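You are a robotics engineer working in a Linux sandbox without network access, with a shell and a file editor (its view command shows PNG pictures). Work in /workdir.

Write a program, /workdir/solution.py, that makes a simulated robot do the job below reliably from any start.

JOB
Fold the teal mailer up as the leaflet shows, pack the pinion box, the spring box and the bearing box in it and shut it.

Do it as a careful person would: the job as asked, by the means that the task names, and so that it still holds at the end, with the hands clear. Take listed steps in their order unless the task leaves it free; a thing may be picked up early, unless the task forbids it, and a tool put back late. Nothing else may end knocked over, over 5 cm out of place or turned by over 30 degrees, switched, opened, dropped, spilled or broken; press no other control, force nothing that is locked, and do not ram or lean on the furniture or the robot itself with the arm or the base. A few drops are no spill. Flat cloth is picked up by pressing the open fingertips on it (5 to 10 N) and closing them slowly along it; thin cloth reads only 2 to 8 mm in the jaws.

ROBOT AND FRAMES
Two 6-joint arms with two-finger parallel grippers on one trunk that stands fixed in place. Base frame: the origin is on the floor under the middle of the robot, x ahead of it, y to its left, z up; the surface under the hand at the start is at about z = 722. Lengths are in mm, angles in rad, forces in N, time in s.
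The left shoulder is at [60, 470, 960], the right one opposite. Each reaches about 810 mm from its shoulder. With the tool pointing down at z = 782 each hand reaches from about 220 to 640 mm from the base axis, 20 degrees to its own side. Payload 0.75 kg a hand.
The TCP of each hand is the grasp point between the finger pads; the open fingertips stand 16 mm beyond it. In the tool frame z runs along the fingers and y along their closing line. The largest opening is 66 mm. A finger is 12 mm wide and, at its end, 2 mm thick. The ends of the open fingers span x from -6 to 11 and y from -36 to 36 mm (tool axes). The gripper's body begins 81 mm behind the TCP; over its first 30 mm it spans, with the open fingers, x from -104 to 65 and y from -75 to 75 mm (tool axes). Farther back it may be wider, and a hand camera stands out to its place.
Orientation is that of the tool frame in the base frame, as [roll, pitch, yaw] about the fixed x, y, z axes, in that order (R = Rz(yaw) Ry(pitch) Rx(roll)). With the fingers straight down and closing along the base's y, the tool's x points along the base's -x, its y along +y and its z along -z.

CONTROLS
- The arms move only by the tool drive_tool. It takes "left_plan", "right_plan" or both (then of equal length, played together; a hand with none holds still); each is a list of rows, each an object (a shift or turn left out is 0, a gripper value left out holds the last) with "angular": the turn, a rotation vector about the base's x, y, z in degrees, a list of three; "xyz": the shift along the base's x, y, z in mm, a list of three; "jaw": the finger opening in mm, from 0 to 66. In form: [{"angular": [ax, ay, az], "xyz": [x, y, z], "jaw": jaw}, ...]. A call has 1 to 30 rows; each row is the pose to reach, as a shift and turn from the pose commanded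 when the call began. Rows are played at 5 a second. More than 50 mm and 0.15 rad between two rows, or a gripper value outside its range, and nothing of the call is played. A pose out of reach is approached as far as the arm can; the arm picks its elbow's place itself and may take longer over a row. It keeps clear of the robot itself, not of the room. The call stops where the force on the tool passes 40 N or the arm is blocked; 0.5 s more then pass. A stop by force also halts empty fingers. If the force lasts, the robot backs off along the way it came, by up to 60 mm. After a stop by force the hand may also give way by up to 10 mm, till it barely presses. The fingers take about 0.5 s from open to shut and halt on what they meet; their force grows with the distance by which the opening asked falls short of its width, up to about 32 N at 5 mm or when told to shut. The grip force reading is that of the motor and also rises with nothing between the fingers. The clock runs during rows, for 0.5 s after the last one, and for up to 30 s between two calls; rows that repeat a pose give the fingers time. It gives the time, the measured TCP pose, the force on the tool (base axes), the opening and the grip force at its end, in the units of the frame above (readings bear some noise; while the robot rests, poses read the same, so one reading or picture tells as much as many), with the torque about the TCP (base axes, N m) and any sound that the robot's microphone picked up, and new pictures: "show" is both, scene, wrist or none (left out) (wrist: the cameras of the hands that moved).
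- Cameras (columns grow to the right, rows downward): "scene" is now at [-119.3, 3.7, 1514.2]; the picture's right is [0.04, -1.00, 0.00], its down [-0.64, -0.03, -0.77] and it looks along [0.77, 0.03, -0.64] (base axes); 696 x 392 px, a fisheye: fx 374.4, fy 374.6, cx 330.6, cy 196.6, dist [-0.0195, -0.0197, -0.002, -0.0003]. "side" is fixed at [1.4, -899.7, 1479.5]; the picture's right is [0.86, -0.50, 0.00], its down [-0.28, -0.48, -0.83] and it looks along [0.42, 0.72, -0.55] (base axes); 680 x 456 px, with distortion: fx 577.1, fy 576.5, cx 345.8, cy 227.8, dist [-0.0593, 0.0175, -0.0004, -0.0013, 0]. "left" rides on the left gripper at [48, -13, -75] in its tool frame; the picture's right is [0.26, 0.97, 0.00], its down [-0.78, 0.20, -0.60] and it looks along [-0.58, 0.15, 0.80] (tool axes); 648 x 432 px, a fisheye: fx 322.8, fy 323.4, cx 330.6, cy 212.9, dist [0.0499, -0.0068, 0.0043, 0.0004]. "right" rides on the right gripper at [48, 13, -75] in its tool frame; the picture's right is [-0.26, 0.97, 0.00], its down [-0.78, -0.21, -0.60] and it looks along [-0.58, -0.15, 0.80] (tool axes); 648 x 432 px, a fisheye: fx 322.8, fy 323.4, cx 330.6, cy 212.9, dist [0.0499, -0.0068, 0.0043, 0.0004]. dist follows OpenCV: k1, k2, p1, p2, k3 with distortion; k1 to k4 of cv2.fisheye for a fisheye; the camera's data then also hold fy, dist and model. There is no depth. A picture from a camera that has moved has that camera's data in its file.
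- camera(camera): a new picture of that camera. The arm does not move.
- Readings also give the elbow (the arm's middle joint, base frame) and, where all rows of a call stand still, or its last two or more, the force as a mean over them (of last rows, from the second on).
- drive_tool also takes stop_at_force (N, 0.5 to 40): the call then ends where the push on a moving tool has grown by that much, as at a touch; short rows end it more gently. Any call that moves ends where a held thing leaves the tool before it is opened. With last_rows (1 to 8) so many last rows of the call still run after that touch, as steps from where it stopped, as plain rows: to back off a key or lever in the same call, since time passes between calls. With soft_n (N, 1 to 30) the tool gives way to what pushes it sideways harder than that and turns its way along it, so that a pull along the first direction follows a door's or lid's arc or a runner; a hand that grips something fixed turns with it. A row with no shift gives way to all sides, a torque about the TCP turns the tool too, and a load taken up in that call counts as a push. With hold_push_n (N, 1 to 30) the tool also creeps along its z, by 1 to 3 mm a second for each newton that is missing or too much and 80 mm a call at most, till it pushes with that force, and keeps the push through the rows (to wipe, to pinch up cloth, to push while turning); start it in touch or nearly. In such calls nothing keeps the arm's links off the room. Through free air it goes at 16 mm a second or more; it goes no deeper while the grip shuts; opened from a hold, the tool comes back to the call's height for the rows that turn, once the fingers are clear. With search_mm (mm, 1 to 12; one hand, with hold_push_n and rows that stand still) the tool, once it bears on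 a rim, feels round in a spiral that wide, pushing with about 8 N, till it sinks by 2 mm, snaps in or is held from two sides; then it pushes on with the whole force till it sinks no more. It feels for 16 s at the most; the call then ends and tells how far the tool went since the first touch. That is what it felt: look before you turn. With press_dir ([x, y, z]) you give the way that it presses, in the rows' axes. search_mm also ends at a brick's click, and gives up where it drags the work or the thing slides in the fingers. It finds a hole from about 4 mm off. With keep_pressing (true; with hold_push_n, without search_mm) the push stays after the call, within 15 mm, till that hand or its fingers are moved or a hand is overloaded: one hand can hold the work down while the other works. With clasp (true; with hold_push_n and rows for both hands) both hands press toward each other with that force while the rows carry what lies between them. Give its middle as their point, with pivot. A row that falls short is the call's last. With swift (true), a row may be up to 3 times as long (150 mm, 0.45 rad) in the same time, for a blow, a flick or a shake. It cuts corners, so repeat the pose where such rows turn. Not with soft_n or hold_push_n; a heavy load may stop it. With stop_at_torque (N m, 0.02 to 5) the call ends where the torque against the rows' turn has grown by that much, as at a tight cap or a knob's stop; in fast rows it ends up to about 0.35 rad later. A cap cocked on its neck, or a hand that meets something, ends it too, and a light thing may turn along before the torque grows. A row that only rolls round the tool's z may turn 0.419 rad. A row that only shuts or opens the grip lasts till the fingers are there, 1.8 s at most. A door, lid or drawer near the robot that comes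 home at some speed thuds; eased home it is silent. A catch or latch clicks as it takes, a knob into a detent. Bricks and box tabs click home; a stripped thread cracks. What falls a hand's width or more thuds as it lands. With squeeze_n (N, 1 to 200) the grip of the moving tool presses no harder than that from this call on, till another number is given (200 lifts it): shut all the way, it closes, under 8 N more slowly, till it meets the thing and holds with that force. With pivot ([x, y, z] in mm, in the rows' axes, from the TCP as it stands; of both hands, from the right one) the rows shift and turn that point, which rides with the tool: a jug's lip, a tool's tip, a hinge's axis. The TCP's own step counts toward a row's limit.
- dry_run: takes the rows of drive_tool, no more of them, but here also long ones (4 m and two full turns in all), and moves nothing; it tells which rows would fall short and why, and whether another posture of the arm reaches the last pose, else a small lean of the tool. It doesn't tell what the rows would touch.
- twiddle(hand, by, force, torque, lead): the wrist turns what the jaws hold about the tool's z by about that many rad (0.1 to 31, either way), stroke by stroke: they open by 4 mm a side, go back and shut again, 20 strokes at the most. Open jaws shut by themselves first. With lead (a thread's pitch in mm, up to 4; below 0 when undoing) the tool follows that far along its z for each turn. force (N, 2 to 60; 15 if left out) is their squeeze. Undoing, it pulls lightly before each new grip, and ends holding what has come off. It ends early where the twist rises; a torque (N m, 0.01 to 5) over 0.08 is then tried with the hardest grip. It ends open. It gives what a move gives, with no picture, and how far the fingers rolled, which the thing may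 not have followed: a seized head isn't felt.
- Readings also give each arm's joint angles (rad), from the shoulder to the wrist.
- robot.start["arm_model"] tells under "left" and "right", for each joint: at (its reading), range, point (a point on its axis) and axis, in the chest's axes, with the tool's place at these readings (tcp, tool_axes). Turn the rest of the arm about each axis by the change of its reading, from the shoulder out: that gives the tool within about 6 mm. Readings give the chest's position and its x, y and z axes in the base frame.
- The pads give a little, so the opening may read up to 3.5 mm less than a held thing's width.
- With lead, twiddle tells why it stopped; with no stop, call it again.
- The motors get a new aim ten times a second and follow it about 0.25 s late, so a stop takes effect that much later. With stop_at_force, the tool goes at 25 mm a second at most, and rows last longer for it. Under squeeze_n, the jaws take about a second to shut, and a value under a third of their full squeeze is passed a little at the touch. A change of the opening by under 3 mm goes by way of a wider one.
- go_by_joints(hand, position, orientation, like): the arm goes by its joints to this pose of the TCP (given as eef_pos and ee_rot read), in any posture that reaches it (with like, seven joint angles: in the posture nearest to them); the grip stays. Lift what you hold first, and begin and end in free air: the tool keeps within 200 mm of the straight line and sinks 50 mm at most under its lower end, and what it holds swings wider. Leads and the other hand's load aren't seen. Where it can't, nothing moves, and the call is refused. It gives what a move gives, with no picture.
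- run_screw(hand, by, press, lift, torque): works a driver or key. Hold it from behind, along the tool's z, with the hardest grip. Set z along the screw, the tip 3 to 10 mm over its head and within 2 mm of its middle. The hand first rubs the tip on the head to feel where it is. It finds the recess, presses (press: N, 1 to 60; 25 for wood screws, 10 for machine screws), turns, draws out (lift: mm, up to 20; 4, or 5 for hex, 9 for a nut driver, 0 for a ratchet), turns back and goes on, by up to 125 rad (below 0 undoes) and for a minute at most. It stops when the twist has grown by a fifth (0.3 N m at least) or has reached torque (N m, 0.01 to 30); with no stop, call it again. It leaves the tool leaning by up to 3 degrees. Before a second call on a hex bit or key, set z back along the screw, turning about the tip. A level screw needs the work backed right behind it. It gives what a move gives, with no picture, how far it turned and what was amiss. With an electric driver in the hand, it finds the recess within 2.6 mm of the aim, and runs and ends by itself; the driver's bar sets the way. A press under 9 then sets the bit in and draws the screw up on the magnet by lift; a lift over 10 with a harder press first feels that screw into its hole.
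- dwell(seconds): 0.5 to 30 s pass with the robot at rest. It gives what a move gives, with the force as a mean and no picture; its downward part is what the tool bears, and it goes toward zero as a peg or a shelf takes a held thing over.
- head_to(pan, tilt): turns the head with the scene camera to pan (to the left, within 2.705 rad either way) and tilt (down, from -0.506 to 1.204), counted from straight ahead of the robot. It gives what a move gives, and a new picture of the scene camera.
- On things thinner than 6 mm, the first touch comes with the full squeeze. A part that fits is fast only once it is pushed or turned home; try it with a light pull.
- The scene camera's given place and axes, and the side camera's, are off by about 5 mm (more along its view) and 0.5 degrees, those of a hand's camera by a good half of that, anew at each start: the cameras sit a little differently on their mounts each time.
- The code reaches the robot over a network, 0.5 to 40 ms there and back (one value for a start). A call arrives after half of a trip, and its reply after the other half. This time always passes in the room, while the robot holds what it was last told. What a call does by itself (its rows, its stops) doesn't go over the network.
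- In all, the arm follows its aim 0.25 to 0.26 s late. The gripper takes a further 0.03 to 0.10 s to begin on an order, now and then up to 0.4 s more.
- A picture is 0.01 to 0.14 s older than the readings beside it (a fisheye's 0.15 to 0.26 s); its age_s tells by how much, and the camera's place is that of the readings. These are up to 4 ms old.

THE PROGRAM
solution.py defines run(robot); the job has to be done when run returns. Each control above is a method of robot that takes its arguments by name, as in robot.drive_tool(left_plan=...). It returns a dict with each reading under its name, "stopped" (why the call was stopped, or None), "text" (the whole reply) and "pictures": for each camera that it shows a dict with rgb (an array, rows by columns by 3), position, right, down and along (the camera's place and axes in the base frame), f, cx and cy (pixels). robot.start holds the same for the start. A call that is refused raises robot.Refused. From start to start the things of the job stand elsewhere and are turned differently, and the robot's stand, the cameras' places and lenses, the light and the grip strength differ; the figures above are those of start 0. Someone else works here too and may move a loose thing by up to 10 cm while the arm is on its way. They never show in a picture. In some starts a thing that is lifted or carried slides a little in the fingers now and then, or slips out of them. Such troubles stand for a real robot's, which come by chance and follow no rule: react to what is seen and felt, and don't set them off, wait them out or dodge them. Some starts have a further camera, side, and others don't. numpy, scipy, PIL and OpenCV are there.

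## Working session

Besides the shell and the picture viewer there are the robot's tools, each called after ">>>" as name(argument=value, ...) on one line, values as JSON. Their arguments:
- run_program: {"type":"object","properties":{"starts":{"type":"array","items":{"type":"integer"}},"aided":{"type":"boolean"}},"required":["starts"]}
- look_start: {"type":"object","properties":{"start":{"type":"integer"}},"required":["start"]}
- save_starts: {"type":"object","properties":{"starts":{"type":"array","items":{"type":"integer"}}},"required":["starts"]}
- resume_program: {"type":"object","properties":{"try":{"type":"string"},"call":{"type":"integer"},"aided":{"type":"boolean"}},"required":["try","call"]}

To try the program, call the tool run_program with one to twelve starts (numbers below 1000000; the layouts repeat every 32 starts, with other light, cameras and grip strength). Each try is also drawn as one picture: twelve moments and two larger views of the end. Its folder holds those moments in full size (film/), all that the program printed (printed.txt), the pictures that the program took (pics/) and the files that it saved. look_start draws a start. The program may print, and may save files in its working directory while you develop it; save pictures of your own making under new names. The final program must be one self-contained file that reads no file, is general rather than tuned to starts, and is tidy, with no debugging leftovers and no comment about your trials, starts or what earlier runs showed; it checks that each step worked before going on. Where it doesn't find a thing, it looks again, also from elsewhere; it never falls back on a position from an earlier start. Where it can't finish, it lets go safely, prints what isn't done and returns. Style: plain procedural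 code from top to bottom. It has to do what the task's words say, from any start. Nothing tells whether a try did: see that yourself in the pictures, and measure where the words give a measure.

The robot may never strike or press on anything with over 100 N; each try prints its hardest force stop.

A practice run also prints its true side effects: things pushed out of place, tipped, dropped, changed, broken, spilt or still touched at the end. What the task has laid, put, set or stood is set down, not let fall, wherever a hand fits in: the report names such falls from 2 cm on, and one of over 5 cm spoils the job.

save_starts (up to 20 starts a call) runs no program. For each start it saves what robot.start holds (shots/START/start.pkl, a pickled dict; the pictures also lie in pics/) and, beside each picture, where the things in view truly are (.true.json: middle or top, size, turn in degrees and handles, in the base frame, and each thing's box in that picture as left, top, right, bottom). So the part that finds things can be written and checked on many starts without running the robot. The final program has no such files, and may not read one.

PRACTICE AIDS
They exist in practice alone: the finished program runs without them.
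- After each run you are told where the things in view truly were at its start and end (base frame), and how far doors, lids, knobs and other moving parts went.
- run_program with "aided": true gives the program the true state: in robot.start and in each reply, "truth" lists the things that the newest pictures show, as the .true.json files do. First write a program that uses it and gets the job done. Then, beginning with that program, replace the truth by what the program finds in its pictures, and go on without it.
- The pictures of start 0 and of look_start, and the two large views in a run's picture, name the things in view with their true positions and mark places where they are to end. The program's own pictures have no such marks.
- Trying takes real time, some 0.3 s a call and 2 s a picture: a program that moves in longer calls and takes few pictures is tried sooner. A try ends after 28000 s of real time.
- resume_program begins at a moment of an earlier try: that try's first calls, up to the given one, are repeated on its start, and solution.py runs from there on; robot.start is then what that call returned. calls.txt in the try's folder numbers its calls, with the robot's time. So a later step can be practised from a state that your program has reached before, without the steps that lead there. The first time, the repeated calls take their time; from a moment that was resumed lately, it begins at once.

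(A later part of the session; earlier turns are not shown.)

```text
truly, parts that move: teal mailer back wall turns from 90 (shut) to 0 (open) degrees: -0 at the start, -0.2 to 158 on the way, 91.3 at the end; teal mailer left outer wall turns from 90 (shut) to 0 (open) degrees: -0 at the start, -0.2 to 90.4 on the way, 89.6 at the end; teal mailer left back ear turns from 90 (shut) to 0 (open) degrees: 0 at the start, -62.7 to 145.5 on the way, 89.5 at the end; teal mailer right inner wall turns from 90 (shut) to 0 (open) degrees: -0 at the start, -0.1 to 110.1 on the way, 87.9 at the end; teal mailer front wall turns from 90 (shut) to 0 (open) degrees: 0 at the start, 0 to 158.5 on the way, 89 at the end; teal mailer right back ear turns from 90 (shut) to 0 (open) degrees: 0 at the start, -67.7 to 145.9 on the way, 89.5 at the end; teal mailer right outer wall turns from 90 (shut) to 0 (open) degrees: -0 at the start, -0.2 to 90.4 on the way, 89.6 at the end; teal mailer right wall top turns from 90 (shut) to 0 (open) degrees: -0 at the start, -0.1 to 98.2 on the way, 91.5 at the end
The mailer is folded, packed and shut.

start 106: the program ran to its end; ended at 980 s after 529 calls; force stops 0; side effects: none; picture: runs/087_start106/film.png
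truly, at the start (base frame, mm): teal mailer middle [315.0, 117.0, 723.0], turned -113.0 degrees; pinion box middle [337.0, -171.0, 734.0], turned -94.0 degrees; teal mailer inside top [319.0, 116.0, 725.0], turned -113.0 degrees; spring box middle [417.0, -177.0, 734.0], turned -94.0 degrees; bearing box middle [495.0, -182.0, 734.0], turned -94.0 degrees; teal mailer back wall middle [391.0, 85.0, 723.0], turned to -0.0 degrees (shut 90.0, open 0.0); order tray middle [417.0, -177.0, 728.0], turned -94.0 degrees; teal mailer right back ear middle [349.0, -9.0, 723.0], turned to 0.0 degrees (shut 90.0, open 0.0); teal mailer right outer wall middle [270.0, 13.0, 723.0], turned to -0.0 degrees (shut 90.0, open 0.0); teal mailer front wall middle [240.0, 149.0, 723.0], turned to 0.0 degrees (shut 90.0, open 0.0); teal mailer right inner wall middle [244.0, -49.0, 723.0], turned to -0.0 degrees (shut 90.0, open 0.0); teal mailer left back ear middle [429.0, 180.0, 723.0], turned to 0.0 degrees (shut 90.0, open 0.0); teal mailer lid middle [465.0, 54.0, 723.0], turned to -0.0 degrees (shut 90.0, open 0.0); teal mailer left outer wall middle [360.0, 222.0, 723.0], turned to -0.0 degrees (shut 90.0, open 0.0); teal mailer right wall top middle [257.0, -19.0, 723.0], turned to -0.0 degrees (shut 90.0, open 0.0); teal mailer right front ear middle [201.0, 55.0, 723.0], turned to -0.0 degrees (shut 90.0, open 0.0)
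truly, at the end (base frame, mm): teal mailer middle [388.0, 95.0, 723.0], turned -90.0 degrees; pinion box middle [397.0, 95.0, 733.0], turned -180.0 degrees; teal mailer inside top [392.0, 95.0, 725.0], turned -90.0 degrees; spring box middle [394.0, 96.0, 749.0], turned -179.0 degrees; bearing box middle [395.0, 95.0, 765.0], turned -180.0 degrees; teal mailer left wall top middle [388.0, 175.0, 784.0], turned to 92.5 degrees (shut 90.0, open 0.0); teal mailer left outer wall middle [388.0, 179.0, 754.0], turned to 89.6 degrees (shut 90.0, open 0.0); teal mailer left front ear middle [358.0, 175.0, 753.0], turned to 89.4 degrees (shut 90.0, open 0.0); teal mailer left lid wing middle [389.0, 165.0, 760.0], turned to 95.2 degrees (shut 90.0, open 0.0); teal mailer left inner wall middle [388.0, 171.0, 755.0], turned to 86.8 degrees (shut 90.0, open 0.0); teal mailer left back ear middle [416.0, 175.0, 752.0], turned to 89.5 degrees (shut 90.0, open 0.0); green club t-shirt middle [367.0, -394.0, 748.0], its own corners (two of the hem, then the upper outer ends) [[473.0, -445.0, 724.0], [379.0, -350.0, 724.0], [376.0, -381.0, 728.0], [411.0, -483.0, 723.0]], the middle of its top edge [301.0, -378.0, 726.0], 22% lying open; order tray middle [417.0, -177.0, 728.0], turned -94.0 degrees; teal mailer lid middle [388.0, 95.0, 782.0], turned to 91.0 degrees (shut 90.0, open 0.0); orange club t-shirt middle [364.0, 458.0, 745.0], its own corners (two of the hem, then the upper outer ends) [[256.0, 515.0, 724.0], [351.0, 420.0, 724.0], [355.0, 449.0, 727.0], [319.0, 552.0, 723.0]], the middle of its top edge [430.0, 447.0, 726.0], 22% lying open; teal mailer tuck flap middle [339.0, 95.0, 754.0], turned to 88.5 degrees (shut 90.0, open 0.0)
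truly, parts that move: teal mailer back wall turns from 90 (shut) to 0 (open) degrees: -0 at the start, -0.2 to 157 on the way, 91.3 at the end; teal mailer right back ear turns from 90 (shut) to 0 (open) degrees: 0 at the start, -64.9 to 149.8 on the way, 89.5 at the end; teal mailer right outer wall turns from 90 (shut) to 0 (open) degrees: -0 at the start, -0.2 to 90.4 on the way, 89.6 at the end; teal mailer front wall turns from 90 (shut) to 0 (open) degrees: 0 at the start, 0 to 158.9 on the way, 88.5 at the end; teal mailer right inner wall turns from 90 (shut) to 0 (open) degrees: -0 at the start, -0 to 111.6 on the way, 84.4 at the end; teal mailer left back ear turns from 90 (shut) to 0 (open) degrees: 0 at the start, -60.2 to 147.1 on the way, 89.5 at the end; teal mailer lid turns from 90 (shut) to 0 (open) degrees: -0 at the start, -18.4 to 91.4 on the way, 91 at the end; teal mailer left outer wall turns from 90 (shut) to 0 (open) degrees: -0 at the start, -0.2 to 90.5 on the way, 89.6 at the end
The mailer is folded, packed and shut.

start 107: the program ran to its end; ended at 1006 s after 555 calls; force stops 0; side effects: none; picture: runs/087_start107/film.png
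truly, at the start (base frame, mm): teal mailer middle [336.0, 133.0, 723.0], turned -67.0 degrees; pinion box middle [357.0, -136.0, 734.0], turned -90.0 degrees; teal mailer inside top [340.0, 134.0, 725.0], turned -67.0 degrees; spring box middle [437.0, -136.0, 734.0], turned -90.0 degrees; bearing box middle [515.0, -136.0, 734.0], turned -90.0 degrees; green club t-shirt middle [367.0, -344.0, 748.0], its own corners (two of the hem, then the upper outer ends) [[473.0, -395.0, 724.0], [379.0, -300.0, 724.0], [376.0, -331.0, 728.0], [411.0, -433.0, 723.0]], the middle of its top edge [301.0, -328.0, 726.0], 22% lying open; order tray middle [437.0, -136.0, 728.0], turned -90.0 degrees; teal mailer back wall middle [412.0, 165.0, 723.0], turned to -0.0 degrees (shut 90.0, open 0.0); teal mailer left back ear middle [371.0, 259.0, 723.0], turned to 0.0 degrees (shut 90.0, open 0.0); teal mailer lid middle [486.0, 196.0, 723.0], turned to -0.0 degrees (shut 90.0, open 0.0); teal mailer left outer wall middle [292.0, 238.0, 723.0], turned to -0.0 degrees (shut 90.0, open 0.0); teal mailer left lid wing middle [450.0, 283.0, 723.0], turned to 0.0 degrees (shut 90.0, open 0.0); teal mailer right back ear middle [450.0, 70.0, 723.0], turned to 0.0 degrees (shut 90.0, open 0.0); teal mailer right inner wall middle [406.0, -34.0, 723.0], turned to -0.0 degrees (shut 90.0, open 0.0); teal mailer left wall top middle [279.0, 269.0, 723.0], turned to -0.0 degrees (shut 90.0, open 0.0); teal mailer front wall middle [261.0, 101.0, 723.0], turned to 0.0 degrees (shut 90.0, open 0.0)
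truly, at the end (base frame, mm): teal mailer middle [393.0, 102.0, 723.0], turned -89.0 degrees; pinion box middle [397.0, 104.0, 733.0], turned -178.0 degrees; teal mailer inside top [397.0, 102.0, 725.0], turned -89.0 degrees; spring box middle [396.0, 103.0, 749.0], turned -178.0 degrees; bearing box middle [397.0, 108.0, 765.0], turned -178.0 degrees; teal mailer left wall top middle [392.0, 182.0, 784.0], turned to 93.7 degrees (shut 90.0, open 0.0); green club t-shirt middle [367.0, -344.0, 748.0], its own corners (two of the hem, then the upper outer ends) [[473.0, -395.0, 724.0], [379.0, -300.0, 724.0], [376.0, -331.0, 728.0], [411.0, -433.0, 723.0]], the middle of its top edge [301.0, -328.0, 726.0], 22% lying open; teal mailer left outer wall middle [392.0, 185.0, 754.0], turned to 89.6 degrees (shut 90.0, open 0.0); teal mailer left lid wing middle [393.0, 172.0, 760.0], turned to 95.7 degrees (shut 90.0, open 0.0); teal mailer left front ear middle [363.0, 182.0, 753.0], turned to 89.4 degrees (shut 90.0, open 0.0); teal mailer left inner wall middle [392.0, 178.0, 754.0], turned to 85.6 degrees (shut 90.0, open 0.0); teal mailer left back ear middle [420.0, 182.0, 752.0], turned to 89.5 degrees (shut 90.0, open 0.0); teal mailer lid middle [393.0, 102.0, 782.0], turned to 91.2 degrees (shut 90.0, open 0.0); order tray middle [437.0, -136.0, 728.0], turned -90.0 degrees; teal mailer front wall middle [341.0, 101.0, 754.0], turned to 89.0 degrees (shut 90.0, open 0.0); teal mailer tuck flap middle [344.0, 101.0, 753.0], turned to 88.4 degrees (shut 90.0, open 0.0)
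truly, parts that move: teal mailer back wall turns from 90 (shut) to 0 (open) degrees: -0 at the start, -0.3 to 157 on the way, 91.3 at the end; teal mailer left back ear turns from 90 (shut) to 0 (open) degrees: 0 at the start, -61 to 145.8 on the way, 89.5 at the end; teal mailer lid turns from 90 (shut) to 0 (open) degrees: -0 at the start, -19.4 to 91.4 on the way, 91.2 at the end; teal mailer left outer wall turns from 90 (shut) to 0 (open) degrees: -0 at the start, -0.2 to 91.2 on the way, 89.6 at the end; teal mailer left lid wing turns from 90 (shut) to 0 (open) degrees: 0 at the start, 0 to 160.4 on the way, 95.7 at the end; teal mailer right back ear turns from 90 (shut) to 0 (open) degrees: 0 at the start, -64.7 to 144.9 on the way, 89.5 at the end; teal mailer right inner wall turns from 90 (shut) to 0 (open) degrees: -0 at the start, -0 to 109.7 on the way, 84.8 at the end; teal mailer left wall top turns from 90 (shut) to 0 (open) degrees: -0 at the start, -0 to 98.7 on the way, 93.7 at the end
The mailer is folded, packed and shut.

start 108: the program ran to its end; ended at 998 s after 544 calls; force stops 0; side effects: none; picture: runs/087_start108/film.png
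truly, at the start (base frame, mm): teal mailer middle [305.0, 69.0, 723.0], turned -112.0 degrees; pinion box middle [344.0, -190.0, 734.0], turned -92.0 degrees; teal mailer inside top [308.0, 68.0, 725.0], turned -112.0 degrees; spring box middle [423.0, -193.0, 734.0], turned -92.0 degrees; bearing box middle [501.0, -195.0, 734.0], turned -92.0 degrees; order tray middle [423.0, -193.0, 728.0], turned -92.0 degrees; green club t-shirt middle [367.0, -393.0, 748.0], its own corners (two of the hem, then the upper outer ends) [[474.0, -445.0, 724.0], [379.0, -350.0, 724.0], [376.0, -381.0, 728.0], [411.0, -482.0, 723.0]], the middle of its top edge [301.0, -378.0, 726.0], 22% lying open; teal mailer right lid wing middle [420.0, -79.0, 723.0], turned to 0.0 degrees (shut 90.0, open 0.0); teal mailer left outer wall middle [347.0, 175.0, 723.0], turned to -0.0 degrees (shut 90.0, open 0.0); teal mailer back wall middle [381.0, 38.0, 723.0], turned to -0.0 degrees (shut 90.0, open 0.0); teal mailer left back ear middle [418.0, 134.0, 723.0], turned to 0.0 degrees (shut 90.0, open 0.0); teal mailer front wall middle [229.0, 100.0, 723.0], turned to 0.0 degrees (shut 90.0, open 0.0); teal mailer left wall top middle [360.0, 206.0, 723.0], turned to -0.0 degrees (shut 90.0, open 0.0); teal mailer left front ear middle [268.0, 195.0, 723.0], turned to -0.0 degrees (shut 90.0, open 0.0); teal mailer right back ear middle [341.0, -56.0, 723.0], turned to 0.0 degrees (shut 90.0, open 0.0); teal mailer left inner wall middle [373.0, 237.0, 723.0], turned to -0.0 degrees (shut 90.0, open 0.0)
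truly, at the end (base frame, mm): teal mailer middle [386.0, 105.0, 723.0], turned -89.0 degrees; pinion box middle [394.0, 106.0, 733.0], turned -178.0 degrees; teal mailer inside top [390.0, 105.0, 725.0], turned -89.0 degrees; spring box middle [388.0, 107.0, 749.0], turned -178.0 degrees; bearing box middle [389.0, 107.0, 765.0], turned -177.0 degrees; teal mailer left wall top middle [385.0, 185.0, 784.0], turned to 92.9 degrees (shut 90.0, open 0.0); teal mailer left front ear middle [355.0, 184.0, 753.0], turned to 89.4 degrees (shut 90.0, open 0.0); teal mailer left outer wall middle [385.0, 188.0, 754.0], turned to 89.6 degrees (shut 90.0, open 0.0); teal mailer left lid wing middle [386.0, 176.0, 760.0], turned to 92.8 degrees (shut 90.0, open 0.0); teal mailer left inner wall middle [385.0, 181.0, 754.0], turned to 86.4 degrees (shut 90.0, open 0.0); teal mailer left back ear middle [413.0, 185.0, 752.0], turned to 89.5 degrees (shut 90.0, open 0.0); order tray middle [424.0, -192.0, 728.0], turned -92.0 degrees; green club t-shirt middle [367.0, -393.0, 748.0], its own corners (two of the hem, then the upper outer ends) [[474.0, -445.0, 724.0], [379.0, -350.0, 724.0], [376.0, -381.0, 728.0], [411.0, -482.0, 723.0]], the middle of its top edge [301.0, -378.0, 726.0], 22% lying open; teal mailer lid middle [386.0, 105.0, 782.0], turned to 91.1 degrees (shut 90.0, open 0.0); orange club t-shirt middle [364.0, 456.0, 745.0], its own corners (two of the hem, then the upper outer ends) [[256.0, 515.0, 724.0], [350.0, 420.0, 724.0], [355.0, 449.0, 727.0], [319.0, 552.0, 723.0]], the middle of its top edge [430.0, 447.0, 726.0], 23% lying open; teal mailer front wall middle [334.0, 104.0, 754.0], turned to 87.9 degrees (shut 90.0, open 0.0)
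truly, parts that move: teal mailer right lid wing turns from 90 (shut) to 0 (open) degrees: 0 at the start, -24.8 to 161.4 on the way, 95.5 at the end; teal mailer left outer wall turns from 90 (shut) to 0 (open) degrees: -0 at the start, -0.2 to 90.5 on the way, 89.6 at the end; teal mailer back wall turns from 90 (shut) to 0 (open) degrees: -0 at the start, -0 to 160.4 on the way, 91.3 at the end; teal mailer left back ear turns from 90 (shut) to 0 (open) degrees: 0 at the start, -69.5 to 139.9 on the way, 89.5 at the end; teal mailer front wall turns from 90 (shut) to 0 (open) degrees: 0 at the start, 0 to 158.7 on the way, 87.9 at the end; teal mailer left wall top turns from 90 (shut) to 0 (open) degrees: -0 at the start, -0.1 to 99.1 on the way, 92.9 at the end; teal mailer left front ear turns from 90 (shut) to 0 (open) degrees: -0 at the start, -69.1 to 155.5 on the way, 89.4 at the end; teal mailer right back ear turns from 90 (shut) to 0 (open) degrees: 0 at the start, -75.4 to 148.8 on the way, 89.5 at the end
The mailer is folded, packed and shut.

start 109: the program ran to its end; ended at 1025 s after 554 calls; force stops 0; side effects: none; picture: runs/087_start109/film.png
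truly, at the start (base frame, mm): teal mailer middle [394.0, 65.0, 723.0], turned -19.0 degrees; pinion box middle [266.0, -108.0, 734.0], turned -94.0 degrees; teal mailer inside top [395.0, 69.0, 725.0], turned -19.0 degrees; spring box middle [346.0, -114.0, 734.0], turned -94.0 degrees; bearing box middle [424.0, -120.0, 734.0], turned -94.0 degrees; green club t-shirt middle [367.0, -293.0, 748.0], its own corners (two of the hem, then the upper outer ends) [[474.0, -345.0, 724.0], [379.0, -250.0, 724.0], [376.0, -281.0, 728.0], [411.0, -382.0, 723.0]], the middle of its top edge [301.0, -278.0, 726.0], 22% lying open; teal mailer left outer wall middle [287.0, 103.0, 723.0], turned to -0.0 degrees (shut 90.0, open 0.0); teal mailer left back ear middle [324.0, 175.0, 723.0], turned to 0.0 degrees (shut 90.0, open 0.0); teal mailer left wall top middle [255.0, 114.0, 723.0], turned to -0.0 degrees (shut 90.0, open 0.0); order tray middle [346.0, -114.0, 728.0], turned -94.0 degrees; teal mailer back wall middle [421.0, 143.0, 723.0], turned to -0.0 degrees (shut 90.0, open 0.0); teal mailer left inner wall middle [224.0, 125.0, 723.0], turned to -0.0 degrees (shut 90.0, open 0.0); teal mailer left front ear middle [271.0, 23.0, 723.0], turned to -0.0 degrees (shut 90.0, open 0.0); teal mailer front wall middle [367.0, -12.0, 723.0], turned to 0.0 degrees (shut 90.0, open 0.0); teal mailer left lid wing middle [359.0, 250.0, 723.0], turned to 0.0 degrees (shut 90.0, open 0.0); teal mailer lid middle [448.0, 218.0, 723.0], turned to -0.0 degrees (shut 90.0, open 0.0)
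truly, at the end (base frame, mm): teal mailer middle [388.0, 105.0, 723.0], turned -89.0 degrees; pinion box middle [398.0, 108.0, 733.0], turned -180.0 degrees; teal mailer inside top [392.0, 105.0, 725.0], turned -89.0 degrees; spring box middle [395.0, 106.0, 749.0], turned -180.0 degrees; bearing box middle [394.0, 106.0, 765.0], turned -178.0 degrees; teal mailer left wall top middle [387.0, 185.0, 784.0], turned to 92.8 degrees (shut 90.0, open 0.0); green club t-shirt middle [367.0, -293.0, 748.0], its own corners (two of the hem, then the upper outer ends) [[474.0, -345.0, 724.0], [379.0, -250.0, 724.0], [376.0, -281.0, 728.0], [411.0, -382.0, 723.0]], the middle of its top edge [301.0, -278.0, 726.0], 22% lying open; teal mailer left front ear middle [357.0, 184.0, 753.0], turned to 89.4 degrees (shut 90.0, open 0.0); teal mailer left outer wall middle [387.0, 188.0, 754.0], turned to 89.6 degrees (shut 90.0, open 0.0); teal mailer left lid wing middle [389.0, 175.0, 760.0], turned to 93.4 degrees (shut 90.0, open 0.0); teal mailer left inner wall middle [387.0, 181.0, 755.0], turned to 86.6 degrees (shut 90.0, open 0.0); teal mailer left back ear middle [416.0, 185.0, 752.0], turned to 89.5 degrees (shut 90.0, open 0.0); teal mailer lid middle [389.0, 105.0, 783.0], turned to 91.0 degrees (shut 90.0, open 0.0); order tray middle [345.0, -113.0, 728.0], turned -95.0 degrees; teal mailer tuck flap middle [339.0, 104.0, 754.0], turned to 88.6 degrees (shut 90.0, open 0.0); teal mailer front wall middle [336.0, 104.0, 754.0], turned to 88.0 degrees (shut 90.0, open 0.0)
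truly, parts that move: teal mailer left outer wall turns from 90 (shut) to 0 (open) degrees: -0 at the start, -0.2 to 90.5 on the way, 89.6 at the end; teal mailer left back ear turns from 90 (shut) to 0 (open) degrees: 0 at the start, -64.1 to 152.5 on the way, 89.5 at the end; teal mailer left wall top turns from 90 (shut) to 0 (open) degrees: -0 at the start, -0 to 98.6 on the way, 92.8 at the end; teal mailer back wall turns from 90 (shut) to 0 (open) degrees: -0 at the start, -0 to 158.4 on the way, 91.2 at the end; teal mailer left inner wall turns from 90 (shut) to 0 (open) degrees: -0 at the start, -0.1 to 110.1 on the way, 86.6 at the end; teal mailer left front ear turns from 90 (shut) to 0 (open) degrees: -0 at the start, -69.1 to 149.6 on the way, 89.4 at the end; teal mailer front wall turns from 90 (shut) to 0 (open) degrees: 0 at the start, 0 to 158.5 on the way, 88 at the end; teal mailer left lid wing turns from 90 (shut) to 0 (open) degrees: 0 at the start, 0 to 162.3 on the way, 93.4 at the end
The mailer is folded, packed and shut.

start 110: the program ran to its end; ended at 996 s after 543 calls; force stops 0; side effects: none; picture: runs/087_start110/film.png
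truly, at the start (base frame, mm): teal mailer middle [328.0, 118.0, 723.0], turned -74.0 degrees; pinion box middle [491.0, -178.0, 734.0], turned 92.0 degrees; teal mailer inside top [332.0, 119.0, 725.0], turned -74.0 degrees; spring box middle [411.0, -180.0, 734.0], turned 92.0 degrees; bearing box middle [333.0, -182.0, 734.0], turned 92.0 degrees; teal mailer right outer wall middle [360.0, 8.0, 723.0], turned to -0.0 degrees (shut 90.0, open 0.0); teal mailer back wall middle [407.0, 141.0, 723.0], turned to -0.0 degrees (shut 90.0, open 0.0); teal mailer right back ear middle [434.0, 42.0, 723.0], turned to 0.0 degrees (shut 90.0, open 0.0); teal mailer front wall middle [250.0, 95.0, 723.0], turned to 0.0 degrees (shut 90.0, open 0.0); order tray middle [411.0, -180.0, 728.0], turned 92.0 degrees; teal mailer right front ear middle [279.0, -3.0, 723.0], turned to -0.0 degrees (shut 90.0, open 0.0); teal mailer right wall top middle [370.0, -24.0, 723.0], turned to -0.0 degrees (shut 90.0, open 0.0); teal mailer right inner wall middle [379.0, -56.0, 723.0], turned to -0.0 degrees (shut 90.0, open 0.0); green club t-shirt middle [317.0, -393.0, 748.0], its own corners (two of the hem, then the upper outer ends) [[424.0, -445.0, 724.0], [329.0, -350.0, 724.0], [326.0, -381.0, 728.0], [361.0, -482.0, 723.0]], the middle of its top edge [251.0, -378.0, 726.0], 22% lying open; teal mailer left outer wall middle [296.0, 227.0, 723.0], turned to -0.0 degrees (shut 90.0, open 0.0); teal mailer lid middle [484.0, 163.0, 723.0], turned to -0.0 degrees (shut 90.0, open 0.0)
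truly, at the end (base frame, mm): teal mailer middle [383.0, 98.0, 723.0], turned -91.0 degrees; pinion box middle [388.0, 100.0, 733.0], turned -1.0 degrees; teal mailer inside top [387.0, 98.0, 725.0], turned -91.0 degrees; spring box middle [393.0, 99.0, 749.0], turned -1.0 degrees; bearing box middle [388.0, 99.0, 765.0], turned 0.0 degrees; teal mailer left wall top middle [384.0, 178.0, 784.0], turned to 93.4 degrees (shut 90.0, open 0.0); teal mailer left front ear middle [352.0, 178.0, 754.0], turned to 89.4 degrees (shut 90.0, open 0.0); teal mailer left outer wall middle [384.0, 181.0, 754.0], turned to 89.6 degrees (shut 90.0, open 0.0); teal mailer left lid wing middle [385.0, 168.0, 760.0], turned to 93.9 degrees (shut 90.0, open 0.0); teal mailer left inner wall middle [384.0, 174.0, 754.0], turned to 85.9 degrees (shut 90.0, open 0.0); teal mailer left back ear middle [412.0, 178.0, 752.0], turned to 89.5 degrees (shut 90.0, open 0.0); green club t-shirt middle [317.0, -393.0, 748.0], its own corners (two of the hem, then the upper outer ends) [[424.0, -445.0, 724.0], [329.0, -350.0, 724.0], [326.0, -381.0, 728.0], [361.0, -482.0, 723.0]], the middle of its top edge [251.0, -378.0, 726.0], 22% lying open; order tray middle [410.0, -181.0, 728.0], turned 92.0 degrees; teal mailer lid middle [383.0, 98.0, 782.0], turned to 91.1 degrees (shut 90.0, open 0.0); teal mailer tuck flap middle [334.0, 98.0, 753.0], turned to 88.3 degrees (shut 90.0, open 0.0); teal mailer front wall middle [329.0, 98.0, 754.0], turned to 85.0 degrees (shut 90.0, open 0.0)
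truly, parts that move: teal mailer right outer wall turns from 90 (shut) to 0 (open) degrees: -0 at the start, -0.6 to 90.4 on the way, 89.6 at the end; teal mailer back wall turns from 90 (shut) to 0 (open) degrees: -0 at the start, -0.2 to 157.2 on the way, 91.3 at the end; teal mailer right back ear turns from 90 (shut) to 0 (open) degrees: 0 at the start, -65.4 to 150.4 on the way, 89.5 at the end; teal mailer front wall turns from 90 (shut) to 0 (open) degrees: 0 at the start, 0 to 158.6 on the way, 85 at the end; teal mailer right front ear turns from 90 (shut) to 0 (open) degrees: -0 at the start, -69.1 to 159.2 on the way, 89.6 at the end; teal mailer right wall top turns from 90 (shut) to 0 (open) degrees: -0 at the start, -0 to 98.1 on the way, 94.4 at the end; teal mailer right inner wall turns from 90 (shut) to 0 (open) degrees: -0 at the start, -0 to 110.9 on the way, 85 at the end; teal mailer left outer wall turns from 90 (shut) to 0 (open) degrees: -0 at the start, -0.2 to 91.6 on the way, 89.6 at the end
The mailer is folded, packed and shut.

start 111: the program ran to its end; ended at 533 s after 339 calls; force stops 0; side effects: none; picture: runs/087_start111/film.png
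truly, at the start (base frame, mm): teal mailer middle [332.0, 115.0, 723.0], turned -97.0 degrees; pinion box middle [371.0, -190.0, 734.0], turned -85.0 degrees; teal mailer inside top [336.0, 115.0, 725.0], turned -97.0 degrees; spring box middle [451.0, -183.0, 734.0], turned -85.0 degrees; bearing box middle [529.0, -176.0, 734.0], turned -85.0 degrees; order tray middle [451.0, -183.0, 728.0], turned -85.0 degrees; teal mailer back wall middle [414.0, 106.0, 723.0], turned to -0.0 degrees (shut 90.0, open 0.0); teal mailer front wall middle [251.0, 125.0, 723.0], turned to 0.0 degrees (shut 90.0, open 0.0); green club t-shirt middle [367.0, -394.0, 748.0], its own corners (two of the hem, then the upper outer ends) [[473.0, -445.0, 724.0], [379.0, -350.0, 724.0], [376.0, -381.0, 728.0], [411.0, -483.0, 723.0]], the middle of its top edge [301.0, -378.0, 726.0], 22% lying open; teal mailer right outer wall middle [319.0, 2.0, 723.0], turned to -0.0 degrees (shut 90.0, open 0.0); teal mailer left outer wall middle [346.0, 228.0, 723.0], turned to -0.0 degrees (shut 90.0, open 0.0); teal mailer right back ear middle [400.0, 4.0, 723.0], turned to 0.0 degrees (shut 90.0, open 0.0); teal mailer right front ear middle [240.0, 23.0, 723.0], turned to -0.0 degrees (shut 90.0, open 0.0); teal mailer left back ear middle [424.0, 207.0, 723.0], turned to 0.0 degrees (shut 90.0, open 0.0); teal mailer left front ear middle [264.0, 226.0, 723.0], turned to -0.0 degrees (shut 90.0, open 0.0); teal mailer right wall top middle [315.0, -32.0, 723.0], turned to -0.0 degrees (shut 90.0, open 0.0)
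truly, at the end (base frame, mm): teal mailer middle [398.0, 84.0, 723.0], turned -89.0 degrees; pinion box middle [371.0, -190.0, 734.0], turned -85.0 degrees; teal mailer inside top [402.0, 84.0, 725.0], turned -89.0 degrees; spring box middle [451.0, -183.0, 734.0], turned -85.0 degrees; bearing box middle [529.0, -176.0, 734.0], turned -85.0 degrees; teal mailer left lid wing middle [450.0, 179.0, 834.0], turned to 0.2 degrees (shut 90.0, open 0.0); teal mailer left inner wall middle [397.0, 177.0, 789.0], turned to 69.4 degrees (shut 90.0, open 0.0); teal mailer left wall top middle [396.0, 205.0, 775.0], turned to 37.8 degrees (shut 90.0, open 0.0); teal mailer tuck flap middle [456.0, 85.0, 911.0], turned to 1.2 degrees (shut 90.0, open 0.0); teal mailer left outer wall middle [396.0, 186.0, 748.0], turned to 51.7 degrees (shut 90.0, open 0.0); teal mailer left front ear middle [367.0, 164.0, 753.0], turned to 86.3 degrees (shut 90.0, open 0.0); teal mailer left back ear middle [425.0, 164.0, 752.0], turned to 88.9 degrees (shut 90.0, open 0.0); teal mailer lid middle [452.0, 85.0, 834.0], turned to -4.3 degrees (shut 90.0, open 0.0); green club t-shirt middle [367.0, -394.0, 748.0], its own corners (two of the hem, then the upper outer ends) [[473.0, -445.0, 724.0], [379.0, -350.0, 724.0], [376.0, -381.0, 728.0], [411.0, -483.0, 723.0]], the middle of its top edge [301.0, -378.0, 726.0], 22% lying open; order tray middle [451.0, -183.0, 728.0], turned -85.0 degrees; orange club t-shirt middle [363.0, 462.0, 746.0], its own corners (two of the hem, then the upper outer ends) [[257.0, 515.0, 724.0], [351.0, 420.0, 724.0], [354.0, 450.0, 727.0], [319.0, 552.0, 723.0]], the middle of its top edge [429.0, 448.0, 726.0], 22% lying open
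truly, parts that move: teal mailer back wall turns from 90 (shut) to 0 (open) degrees: -0 at the start, -0.1 to 157.1 on the way, 90.8 at the end; teal mailer front wall turns from 90 (shut) to 0 (open) degrees: 0 at the start, 0 to 159 on the way, 87.7 at the end; teal mailer right outer wall turns from 90 (shut) to 0 (open) degrees: -0 at the start, -0 to 1.1 on the way, 0.1 at the end; teal mailer left outer wall turns from 90 (shut) to 0 (open) degrees: -0 at the start, -0.2 to 90.4 on the way, 51.7 at the end; teal mailer right back ear turns from 90 (shut) to 0 (open) degrees: 0 at the start, -64.7 to 0.7 on the way, -31.4 at the end; teal mailer right front ear turns from 90 (shut) to 0 (open) degrees: -0 at the start, -70.2 to 1.4 on the way, -32.9 at the end; teal mailer left back ear turns from 90 (shut) to 0 (open) degrees: 0 at the start, -60.9 to 149.8 on the way, 88.9 at the end; teal mailer left front ear turns from 90 (shut) to 0 (open) degrees: -0 at the start, -70.2 to 145 on the way, 86.3 at the end
Trying again: the side flap is curled too far to be rolled
Trying again: the side flap is curled too far to be rolled
Trouble with the left wall: the side wall does not latch
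Trying again: the side flap is curled too far to be rolled
Trying again: the side flap is curled too far to be rolled
Trying again: the side flap is curled too far to be rolled
Trouble with the left wall: the side wall does not latch
Not done: the left wall; turning the mailer round; the right ears; the right wall; turning it toward the tray; packing the pinion box; packing the spring box; packing the bearing box; turning it back; the right wing; the left wing; shutting the lid

start 113: the program ran to its end; ended at 1027 s after 573 calls; force stops 0; side effects: none; picture: runs/087_start113/film.png
truly, at the start (base frame, mm): teal mailer middle [350.0, 112.0, 723.0], turned -118.0 degrees; pinion box middle [277.0, -179.0, 734.0], turned -86.0 degrees; teal mailer inside top [354.0, 110.0, 725.0], turned -118.0 degrees; spring box middle [356.0, -174.0, 734.0], turned -86.0 degrees; bearing box middle [434.0, -169.0, 734.0], turned -86.0 degrees; order tray middle [356.0, -174.0, 728.0], turned -86.0 degrees; green club t-shirt middle [367.0, -394.0, 748.0], its own corners (two of the hem, then the upper outer ends) [[473.0, -445.0, 724.0], [379.0, -350.0, 724.0], [376.0, -381.0, 728.0], [411.0, -483.0, 723.0]], the middle of its top edge [301.0, -378.0, 726.0], 22% lying open; teal mailer right inner wall middle [265.0, -47.0, 723.0], turned to -0.0 degrees (shut 90.0, open 0.0); teal mailer right lid wing middle [449.0, -47.0, 723.0], turned to 0.0 degrees (shut 90.0, open 0.0); teal mailer right back ear middle [373.0, -16.0, 723.0], turned to 0.0 degrees (shut 90.0, open 0.0); teal mailer right wall top middle [281.0, -18.0, 723.0], turned to -0.0 degrees (shut 90.0, open 0.0); teal mailer front wall middle [278.0, 151.0, 723.0], turned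 to 0.0 degrees (shut 90.0, open 0.0); teal mailer back wall middle [423.0, 74.0, 723.0], turned to -0.0 degrees (shut 90.0, open 0.0); teal mailer right outer wall middle [297.0, 12.0, 723.0], turned to -0.0 degrees (shut 90.0, open 0.0); teal mailer right front ear middle [231.0, 60.0, 723.0], turned to -0.0 degrees (shut 90.0, open 0.0); teal mailer left outer wall middle [404.0, 213.0, 723.0], turned to -0.0 degrees (shut 90.0, open 0.0)
truly, at the end (base frame, mm): teal mailer middle [371.0, 99.0, 723.0], turned -85.0 degrees; pinion box middle [380.0, 97.0, 733.0], turned -175.0 degrees; teal mailer inside top [375.0, 99.0, 725.0], turned -85.0 degrees; spring box middle [381.0, 101.0, 749.0], turned -174.0 degrees; bearing box middle [384.0, 101.0, 765.0], turned -174.0 degrees; teal mailer left wall top middle [364.0, 178.0, 784.0], turned to 92.5 degrees (shut 90.0, open 0.0); teal mailer left lid wing middle [364.0, 168.0, 764.0], turned to 94.7 degrees (shut 90.0, open 0.0); teal mailer left outer wall middle [363.0, 182.0, 754.0], turned to 89.6 degrees (shut 90.0, open 0.0); teal mailer left inner wall middle [364.0, 175.0, 755.0], turned to 86.8 degrees (shut 90.0, open 0.0); teal mailer left front ear middle [334.0, 176.0, 753.0], turned to 89.4 degrees (shut 90.0, open 0.0); teal mailer left back ear middle [392.0, 181.0, 752.0], turned to 89.5 degrees (shut 90.0, open 0.0); order tray middle [356.0, -174.0, 728.0], turned -86.0 degrees; green club t-shirt middle [367.0, -394.0, 748.0], its own corners (two of the hem, then the upper outer ends) [[473.0, -445.0, 724.0], [379.0, -350.0, 724.0], [376.0, -381.0, 728.0], [411.0, -483.0, 723.0]], the middle of its top edge [301.0, -378.0, 726.0], 22% lying open; teal mailer lid middle [372.0, 99.0, 786.0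], turned to 86.6 degrees (shut 90.0, open 0.0); orange club t-shirt middle [364.0, 457.0, 745.0], its own corners (two of the hem, then the upper outer ends) [[256.0, 515.0, 724.0], [350.0, 420.0, 724.0], [355.0, 448.0, 726.0], [319.0, 552.0, 723.0]], the middle of its top edge [430.0, 447.0, 726.0], 22% lying open; teal mailer tuck flap middle [323.0, 94.0, 761.0], turned to 92.9 degrees (shut 90.0, open 0.0)
truly, parts that move: teal mailer right inner wall turns from 90 (shut) to 0 (open) degrees: -0 at the start, -0 to 110.8 on the way, 84.4 at the end; teal mailer right lid wing turns from 90 (shut) to 0 (open) degrees: 0 at the start, -23.3 to 161.8 on the way, 93.6 at the end; teal mailer right back ear turns from 90 (shut) to 0 (open) degrees: 0 at the start, -64.1 to 148 on the way, 89.5 at the end; teal mailer right wall top turns from 90 (shut) to 0 (open) degrees: -0 at the start, -0 to 98.8 on the way, 94.9 at the end; teal mailer front wall turns from 90 (shut) to 0 (open) degrees: 0 at the start, 0 to 160.2 on the way, 89.1 at the end; teal mailer back wall turns from 90 (shut) to 0 (open) degrees: -0 at the start, -0.1 to 156.9 on the way, 91.3 at the end; teal mailer right outer wall turns from 90 (shut) to 0 (open) degrees: -0 at the start, -4.7 to 90.5 on the way, 89.6 at the end; teal mailer right front ear turns from 90 (shut) to 0 (open) degrees: -0 at the start, -74.7 to 152.1 on the way, 89.4 at the end
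The mailer is folded, packed and shut.

start 115: the program ran to its end; ended at 997 s after 543 calls; force stops 0; side effects: none; picture: runs/087_start115/film.png
truly, at the start (base frame, mm): teal mailer middle [316.0, 97.0, 723.0], turned -80.0 degrees; pinion box middle [286.0, -186.0, 734.0], turned -80.0 degrees; teal mailer inside top [320.0, 98.0, 725.0], turned -80.0 degrees; spring box middle [365.0, -172.0, 734.0], turned -80.0 degrees; bearing box middle [442.0, -159.0, 734.0], turned -80.0 degrees; teal mailer back wall middle [397.0, 112.0, 723.0], turned to -0.0 degrees (shut 90.0, open 0.0); teal mailer left back ear middle [377.0, 212.0, 723.0], turned to 0.0 degrees (shut 90.0, open 0.0); teal mailer lid middle [476.0, 126.0, 723.0], turned to -0.0 degrees (shut 90.0, open 0.0); teal mailer left lid wing middle [459.0, 219.0, 723.0], turned to 0.0 degrees (shut 90.0, open 0.0); teal mailer left outer wall middle [296.0, 209.0, 723.0], turned to -0.0 degrees (shut 90.0, open 0.0); teal mailer left wall top middle [290.0, 243.0, 723.0], turned to -0.0 degrees (shut 90.0, open 0.0); teal mailer right back ear middle [414.0, 11.0, 723.0], turned to 0.0 degrees (shut 90.0, open 0.0); teal mailer right lid wing middle [493.0, 33.0, 723.0], turned to 0.0 degrees (shut 90.0, open 0.0); teal mailer left inner wall middle [284.0, 275.0, 723.0], turned to -0.0 degrees (shut 90.0, open 0.0); teal mailer tuck flap middle [551.0, 140.0, 723.0], turned to -0.0 degrees (shut 90.0, open 0.0); teal mailer front wall middle [236.0, 83.0, 723.0], turned to 0.0 degrees (shut 90.0, open 0.0)
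truly, at the end (base frame, mm): teal mailer middle [387.0, 100.0, 723.0], turned -89.0 degrees; pinion box middle [395.0, 103.0, 733.0], turned -179.0 degrees; teal mailer inside top [391.0, 100.0, 725.0], turned -89.0 degrees; spring box middle [394.0, 102.0, 749.0], turned -180.0 degrees; bearing box middle [392.0, 102.0, 765.0], turned -179.0 degrees; teal mailer left wall top middle [386.0, 180.0, 784.0], turned to 92.9 degrees (shut 90.0, open 0.0); teal mailer left front ear middle [356.0, 180.0, 753.0], turned to 89.4 degrees (shut 90.0, open 0.0); teal mailer left outer wall middle [386.0, 183.0, 754.0], turned to 89.6 degrees (shut 90.0, open 0.0); teal mailer left lid wing middle [387.0, 170.0, 760.0], turned to 93.7 degrees (shut 90.0, open 0.0); teal mailer left inner wall middle [386.0, 176.0, 755.0], turned to 86.4 degrees (shut 90.0, open 0.0); teal mailer left back ear middle [414.0, 180.0, 752.0], turned to 89.5 degrees (shut 90.0, open 0.0); order tray middle [365.0, -172.0, 728.0], turned -80.0 degrees; green club t-shirt middle [317.0, -394.0, 748.0], its own corners (two of the hem, then the upper outer ends) [[423.0, -445.0, 724.0], [329.0, -350.0, 724.0], [326.0, -381.0, 728.0], [361.0, -483.0, 723.0]], the middle of its top edge [251.0, -378.0, 726.0], 22% lying open; teal mailer lid middle [387.0, 100.0, 782.0], turned to 91.1 degrees (shut 90.0, open 0.0); orange club t-shirt middle [315.0, 460.0, 746.0], its own corners (two of the hem, then the upper outer ends) [[207.0, 515.0, 724.0], [301.0, 420.0, 724.0], [305.0, 449.0, 727.0], [269.0, 552.0, 723.0]], the middle of its top edge [380.0, 448.0, 726.0], 22% lying open; teal mailer tuck flap middle [338.0, 99.0, 754.0], turned to 88.5 degrees (shut 90.0, open 0.0)
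truly, parts that move: teal mailer back wall turns from 90 (shut) to 0 (open) degrees: -0 at the start, -0.2 to 158.2 on the way, 91.3 at the end; teal mailer left back ear turns from 90 (shut) to 0 (open) degrees: 0 at the start, -63.4 to 148.9 on the way, 89.5 at the end; teal mailer lid turns from 90 (shut) to 0 (open) degrees: -0 at the start, -21 to 91.8 on the way, 91.1 at the end; teal mailer left lid wing turns from 90 (shut) to 0 (open) degrees: 0 at the start, -0.4 to 162.6 on the way, 93.7 at the end; teal mailer left outer wall turns from 90 (shut) to 0 (open) degrees: -0 at the start, -0.2 to 90.6 on the way, 89.6 at the end; teal mailer left wall top turns from 90 (shut) to 0 (open) degrees: -0 at the start, -0.2 to 98.8 on the way, 92.9 at the end; teal mailer right back ear turns from 90 (shut) to 0 (open) degrees: 0 at the start, -68.4 to 153.3 on the way, 89.5 at the end; teal mailer right lid wing turns from 90 (shut) to 0 (open) degrees: 0 at the start, -24.7 to 161.6 on the way, 94.1 at the end
The mailer is folded, packed and shut.

start 117: the program ran to its end; ended at 1018 s after 572 calls; force stops 1, the hardest at 40 N; side effects: none; picture: runs/087_start117/film.png
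truly, at the start (base frame, mm): teal mailer middle [430.0, 129.0, 723.0], turned -42.0 degrees; pinion box middle [294.0, -141.0, 734.0], turned -94.0 degrees; teal mailer inside top [433.0, 132.0, 725.0], turned -42.0 degrees; spring box middle [374.0, -146.0, 734.0], turned -94.0 degrees; bearing box middle [452.0, -151.0, 734.0], turned -94.0 degrees; order tray middle [374.0, -146.0, 728.0], turned -94.0 degrees; teal mailer right front ear middle [453.0, 1.0, 723.0], turned to -0.0 degrees (shut 90.0, open 0.0); teal mailer left front ear middle [300.0, 137.0, 723.0], turned to -0.0 degrees (shut 90.0, open 0.0); teal mailer left outer wall middle [345.0, 205.0, 723.0], turned to -0.0 degrees (shut 90.0, open 0.0); teal mailer left wall top middle [319.0, 227.0, 723.0], turned to -0.0 degrees (shut 90.0, open 0.0); green club t-shirt middle [367.0, -394.0, 748.0], its own corners (two of the hem, then the upper outer ends) [[473.0, -445.0, 724.0], [379.0, -350.0, 724.0], [376.0, -381.0, 728.0], [411.0, -483.0, 723.0]], the middle of its top edge [301.0, -378.0, 726.0], 22% lying open; teal mailer left inner wall middle [295.0, 249.0, 723.0], turned to -0.0 degrees (shut 90.0, open 0.0); teal mailer front wall middle [376.0, 68.0, 723.0], turned to 0.0 degrees (shut 90.0, open 0.0); teal mailer left back ear middle [407.0, 258.0, 723.0], turned to 0.0 degrees (shut 90.0, open 0.0); teal mailer right wall top middle [541.0, 31.0, 723.0], turned to -0.0 degrees (shut 90.0, open 0.0); teal mailer right inner wall middle [565.0, 9.0, 723.0], turned to -0.0 degrees (shut 90.0, open 0.0)
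truly, at the end (base frame, mm): teal mailer middle [386.0, 99.0, 724.0], turned -90.0 degrees; pinion box middle [393.0, 99.0, 733.0], turned 179.0 degrees; teal mailer inside top [390.0, 99.0, 725.0], turned -90.0 degrees; spring box middle [392.0, 99.0, 749.0], turned -179.0 degrees; bearing box middle [391.0, 99.0, 765.0], turned -179.0 degrees; teal mailer left wall top middle [386.0, 179.0, 784.0], turned to 94.1 degrees (shut 90.0, open 0.0); teal mailer left outer wall middle [386.0, 182.0, 754.0], turned to 89.6 degrees (shut 90.0, open 0.0); teal mailer left lid wing middle [387.0, 169.0, 760.0], turned to 93.3 degrees (shut 90.0, open 0.0); teal mailer left front ear middle [356.0, 179.0, 754.0], turned to 89.4 degrees (shut 90.0, open 0.0); teal mailer left inner wall middle [386.0, 175.0, 754.0], turned to 85.2 degrees (shut 90.0, open 0.0); teal mailer left back ear middle [414.0, 179.0, 752.0], turned to 89.5 degrees (shut 90.0, open 0.0); green club t-shirt middle [367.0, -394.0, 748.0], its own corners (two of the hem, then the upper outer ends) [[473.0, -445.0, 724.0], [379.0, -350.0, 724.0], [376.0, -381.0, 728.0], [411.0, -483.0, 723.0]], the middle of its top edge [301.0, -378.0, 726.0], 22% lying open; order tray middle [378.0, -145.0, 728.0], turned -94.0 degrees; teal mailer lid middle [386.0, 99.0, 783.0], turned to 90.9 degrees (shut 90.0, open 0.0); orange club t-shirt middle [366.0, 442.0, 743.0], its own corners (two of the hem, then the upper outer ends) [[255.0, 515.0, 724.0], [344.0, 406.0, 724.0], [361.0, 436.0, 725.0], [319.0, 552.0, 723.0]], the middle of its top edge [438.0, 443.0, 726.0], 25% lying open; teal mailer tuck flap middle [337.0, 99.0, 754.0], turned to 88.6 degrees (shut 90.0, open 0.0)
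truly, parts that move: teal mailer right front ear turns from 90 (shut) to 0 (open) degrees: -0 at the start, -66.2 to 153.1 on the way, 89.4 at the end; teal mailer left front ear turns from 90 (shut) to 0 (open) degrees: -0 at the start, -66.2 to 145 on the way, 89.4 at the end; teal mailer left outer wall turns from 90 (shut) to 0 (open) degrees: -0 at the start, -0.2 to 90.5 on the way, 89.6 at the end; teal mailer left wall top turns from 90 (shut) to 0 (open) degrees: -0 at the start, -0.7 to 98.6 on the way, 94.1 at the end; teal mailer left inner wall turns from 90 (shut) to 0 (open) degrees: -0 at the start, -0 to 109.1 on the way, 85.2 at the end; teal mailer front wall turns from 90 (shut) to 0 (open) degrees: 0 at the start, 0 to 158.1 on the way, 87.4 at the end; teal mailer left back ear turns from 90 (shut) to 0 (open) degrees: 0 at the start, -61.1 to 145.5 on the way, 89.5 at the end; teal mailer right wall top turns from 90 (shut) to 0 (open) degrees: -0 at the start, -0.3 to 98.5 on the way, 95 at the end
Trying again: stopped in row 1 (right hand): the force on the tool passed its limit at 40 N (the readings are from after the stop); the commanded pose is now the measured one
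The mailer is folded, packed and shut.
```

```bash
cd /workdir; ls runs/087_start111; sed -n '235,340p' runs/087_start111/calls.txt | cut -c1-150; ls runs/087_start111/pics | grep png | tail -32 | tr '\n' ' '
```

```text
calls.txt
film
film.png
pics
printed.txt
solution.py
235 319.5 s camera
236 319.6 s camera
237 323.6 s drive_tool
238 324.5 s drive_tool
239 325.5 s dwell
240 325.6 s camera
241 325.7 s camera
242 327.1 s drive_tool
243 327.8 s drive_tool
244 329.2 s drive_tool
245 336.3 s drive_tool
246 343.3 s drive_tool
247 345.3 s drive_tool
248 346.1 s drive_tool
249 346.9 s drive_tool
250 350.8 s drive_tool
251 352.4 s drive_tool
252 364.9 s dwell
253 372.1 s drive_tool
254 378.6 s drive_tool
255 381.0 s drive_tool
256 382.0 s dwell
257 382.0 s camera
258 382.1 s camera
259 388.0 s drive_tool
260 388.8 s drive_tool
261 389.6 s drive_tool
262 390.4 s drive_tool
263 393.7 s drive_tool
264 395.3 s drive_tool
265 407.8 s dwell
266 413.8 s drive_tool
267 414.8 s dwell
268 414.8 s camera
269 414.9 s camera
270 422.5 s drive_tool
271 427.4 s drive_tool
272 428.2 s drive_tool
273 430.9 s drive_tool
274 433.7 s drive_tool
275 435.8 s drive_tool
276 439.5 s drive_tool
277 446.0 s drive_tool
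278 451.4 s drive_tool
279 452.4 s dwell
280 452.4 s camera
281 452.6 s camera
282 455.6 s drive_tool
283 457.1 s drive_tool
284 461.1 s drive_tool
285 462.6 s drive_tool
286 464.0 s drive_tool
287 466.3 s drive_tool
288 467.4 s dwell
289 467.4 s camera
290 467.5 s camera
291 472.3 s drive_tool
292 473.0 s drive_tool
293 473.8 s drive_tool
294 475.9 s drive_tool
295 477.7 s drive_tool
296 480.4 s drive_tool
297 481.8 s drive_tool
298 482.8 s drive_tool
299 483.9 s drive_tool
300 486.5 s drive_tool
301 488.9 s drive_tool
302 490.1 s drive_tool
303 493.2 s drive_tool
304 495.6 s drive_tool
305 496.8 s drive_tool
306 499.8 s drive_tool
307 502.6 s drive_tool
308 504.1 s drive_tool
309 508.1 s drive_tool
310 509.1 s dwell
311 509.2 s camera
312 509.3 s camera
313 511.2 s dwell
314 511.2 s camera
315 511.4 s camera
316 513.7 s dwell
317 513.7 s camera
318 513.8 s camera
319 515.6 s dwell
320 515.7 s camera
321 515.8 s camera
322 519.3 s drive_tool
323 520.4 s drive_tool
324 522.0 s drive_tool
325 523.1 s drive_tool
326 526.7 s drive_tool
327 527.7 s dwell
328 527.8 s camera
329 527.9 s camera
330 528.0 s camera
331 529.5 s dwell
332 529.5 s camera
333 529.6 s camera
334 531.3 s dwell
335 531.3 s camera
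336 531.4 s camera
337 533.3 s dwell
338 533.3 s camera
339 533.4 s camera
236_right.png 244_scene.png 245_left.png 260_scene.png 261_left.png 265_scene.png 266_right.png 284_scene.png 285_left.png 296_scene.png 297_left.png 309_scene.png 310_left.png 318_scene.png 319_left.png 341_scene.png 342_left.png 344_scene.png 345_left.png 347_scene.png 348_left.png 350_scene.png 351_left.png 358_scene.png 359_left.png 360_right.png 362_scene.png 363_left.png 365_scene.png 366_left.png 368_scene.png 369_left.png 
```

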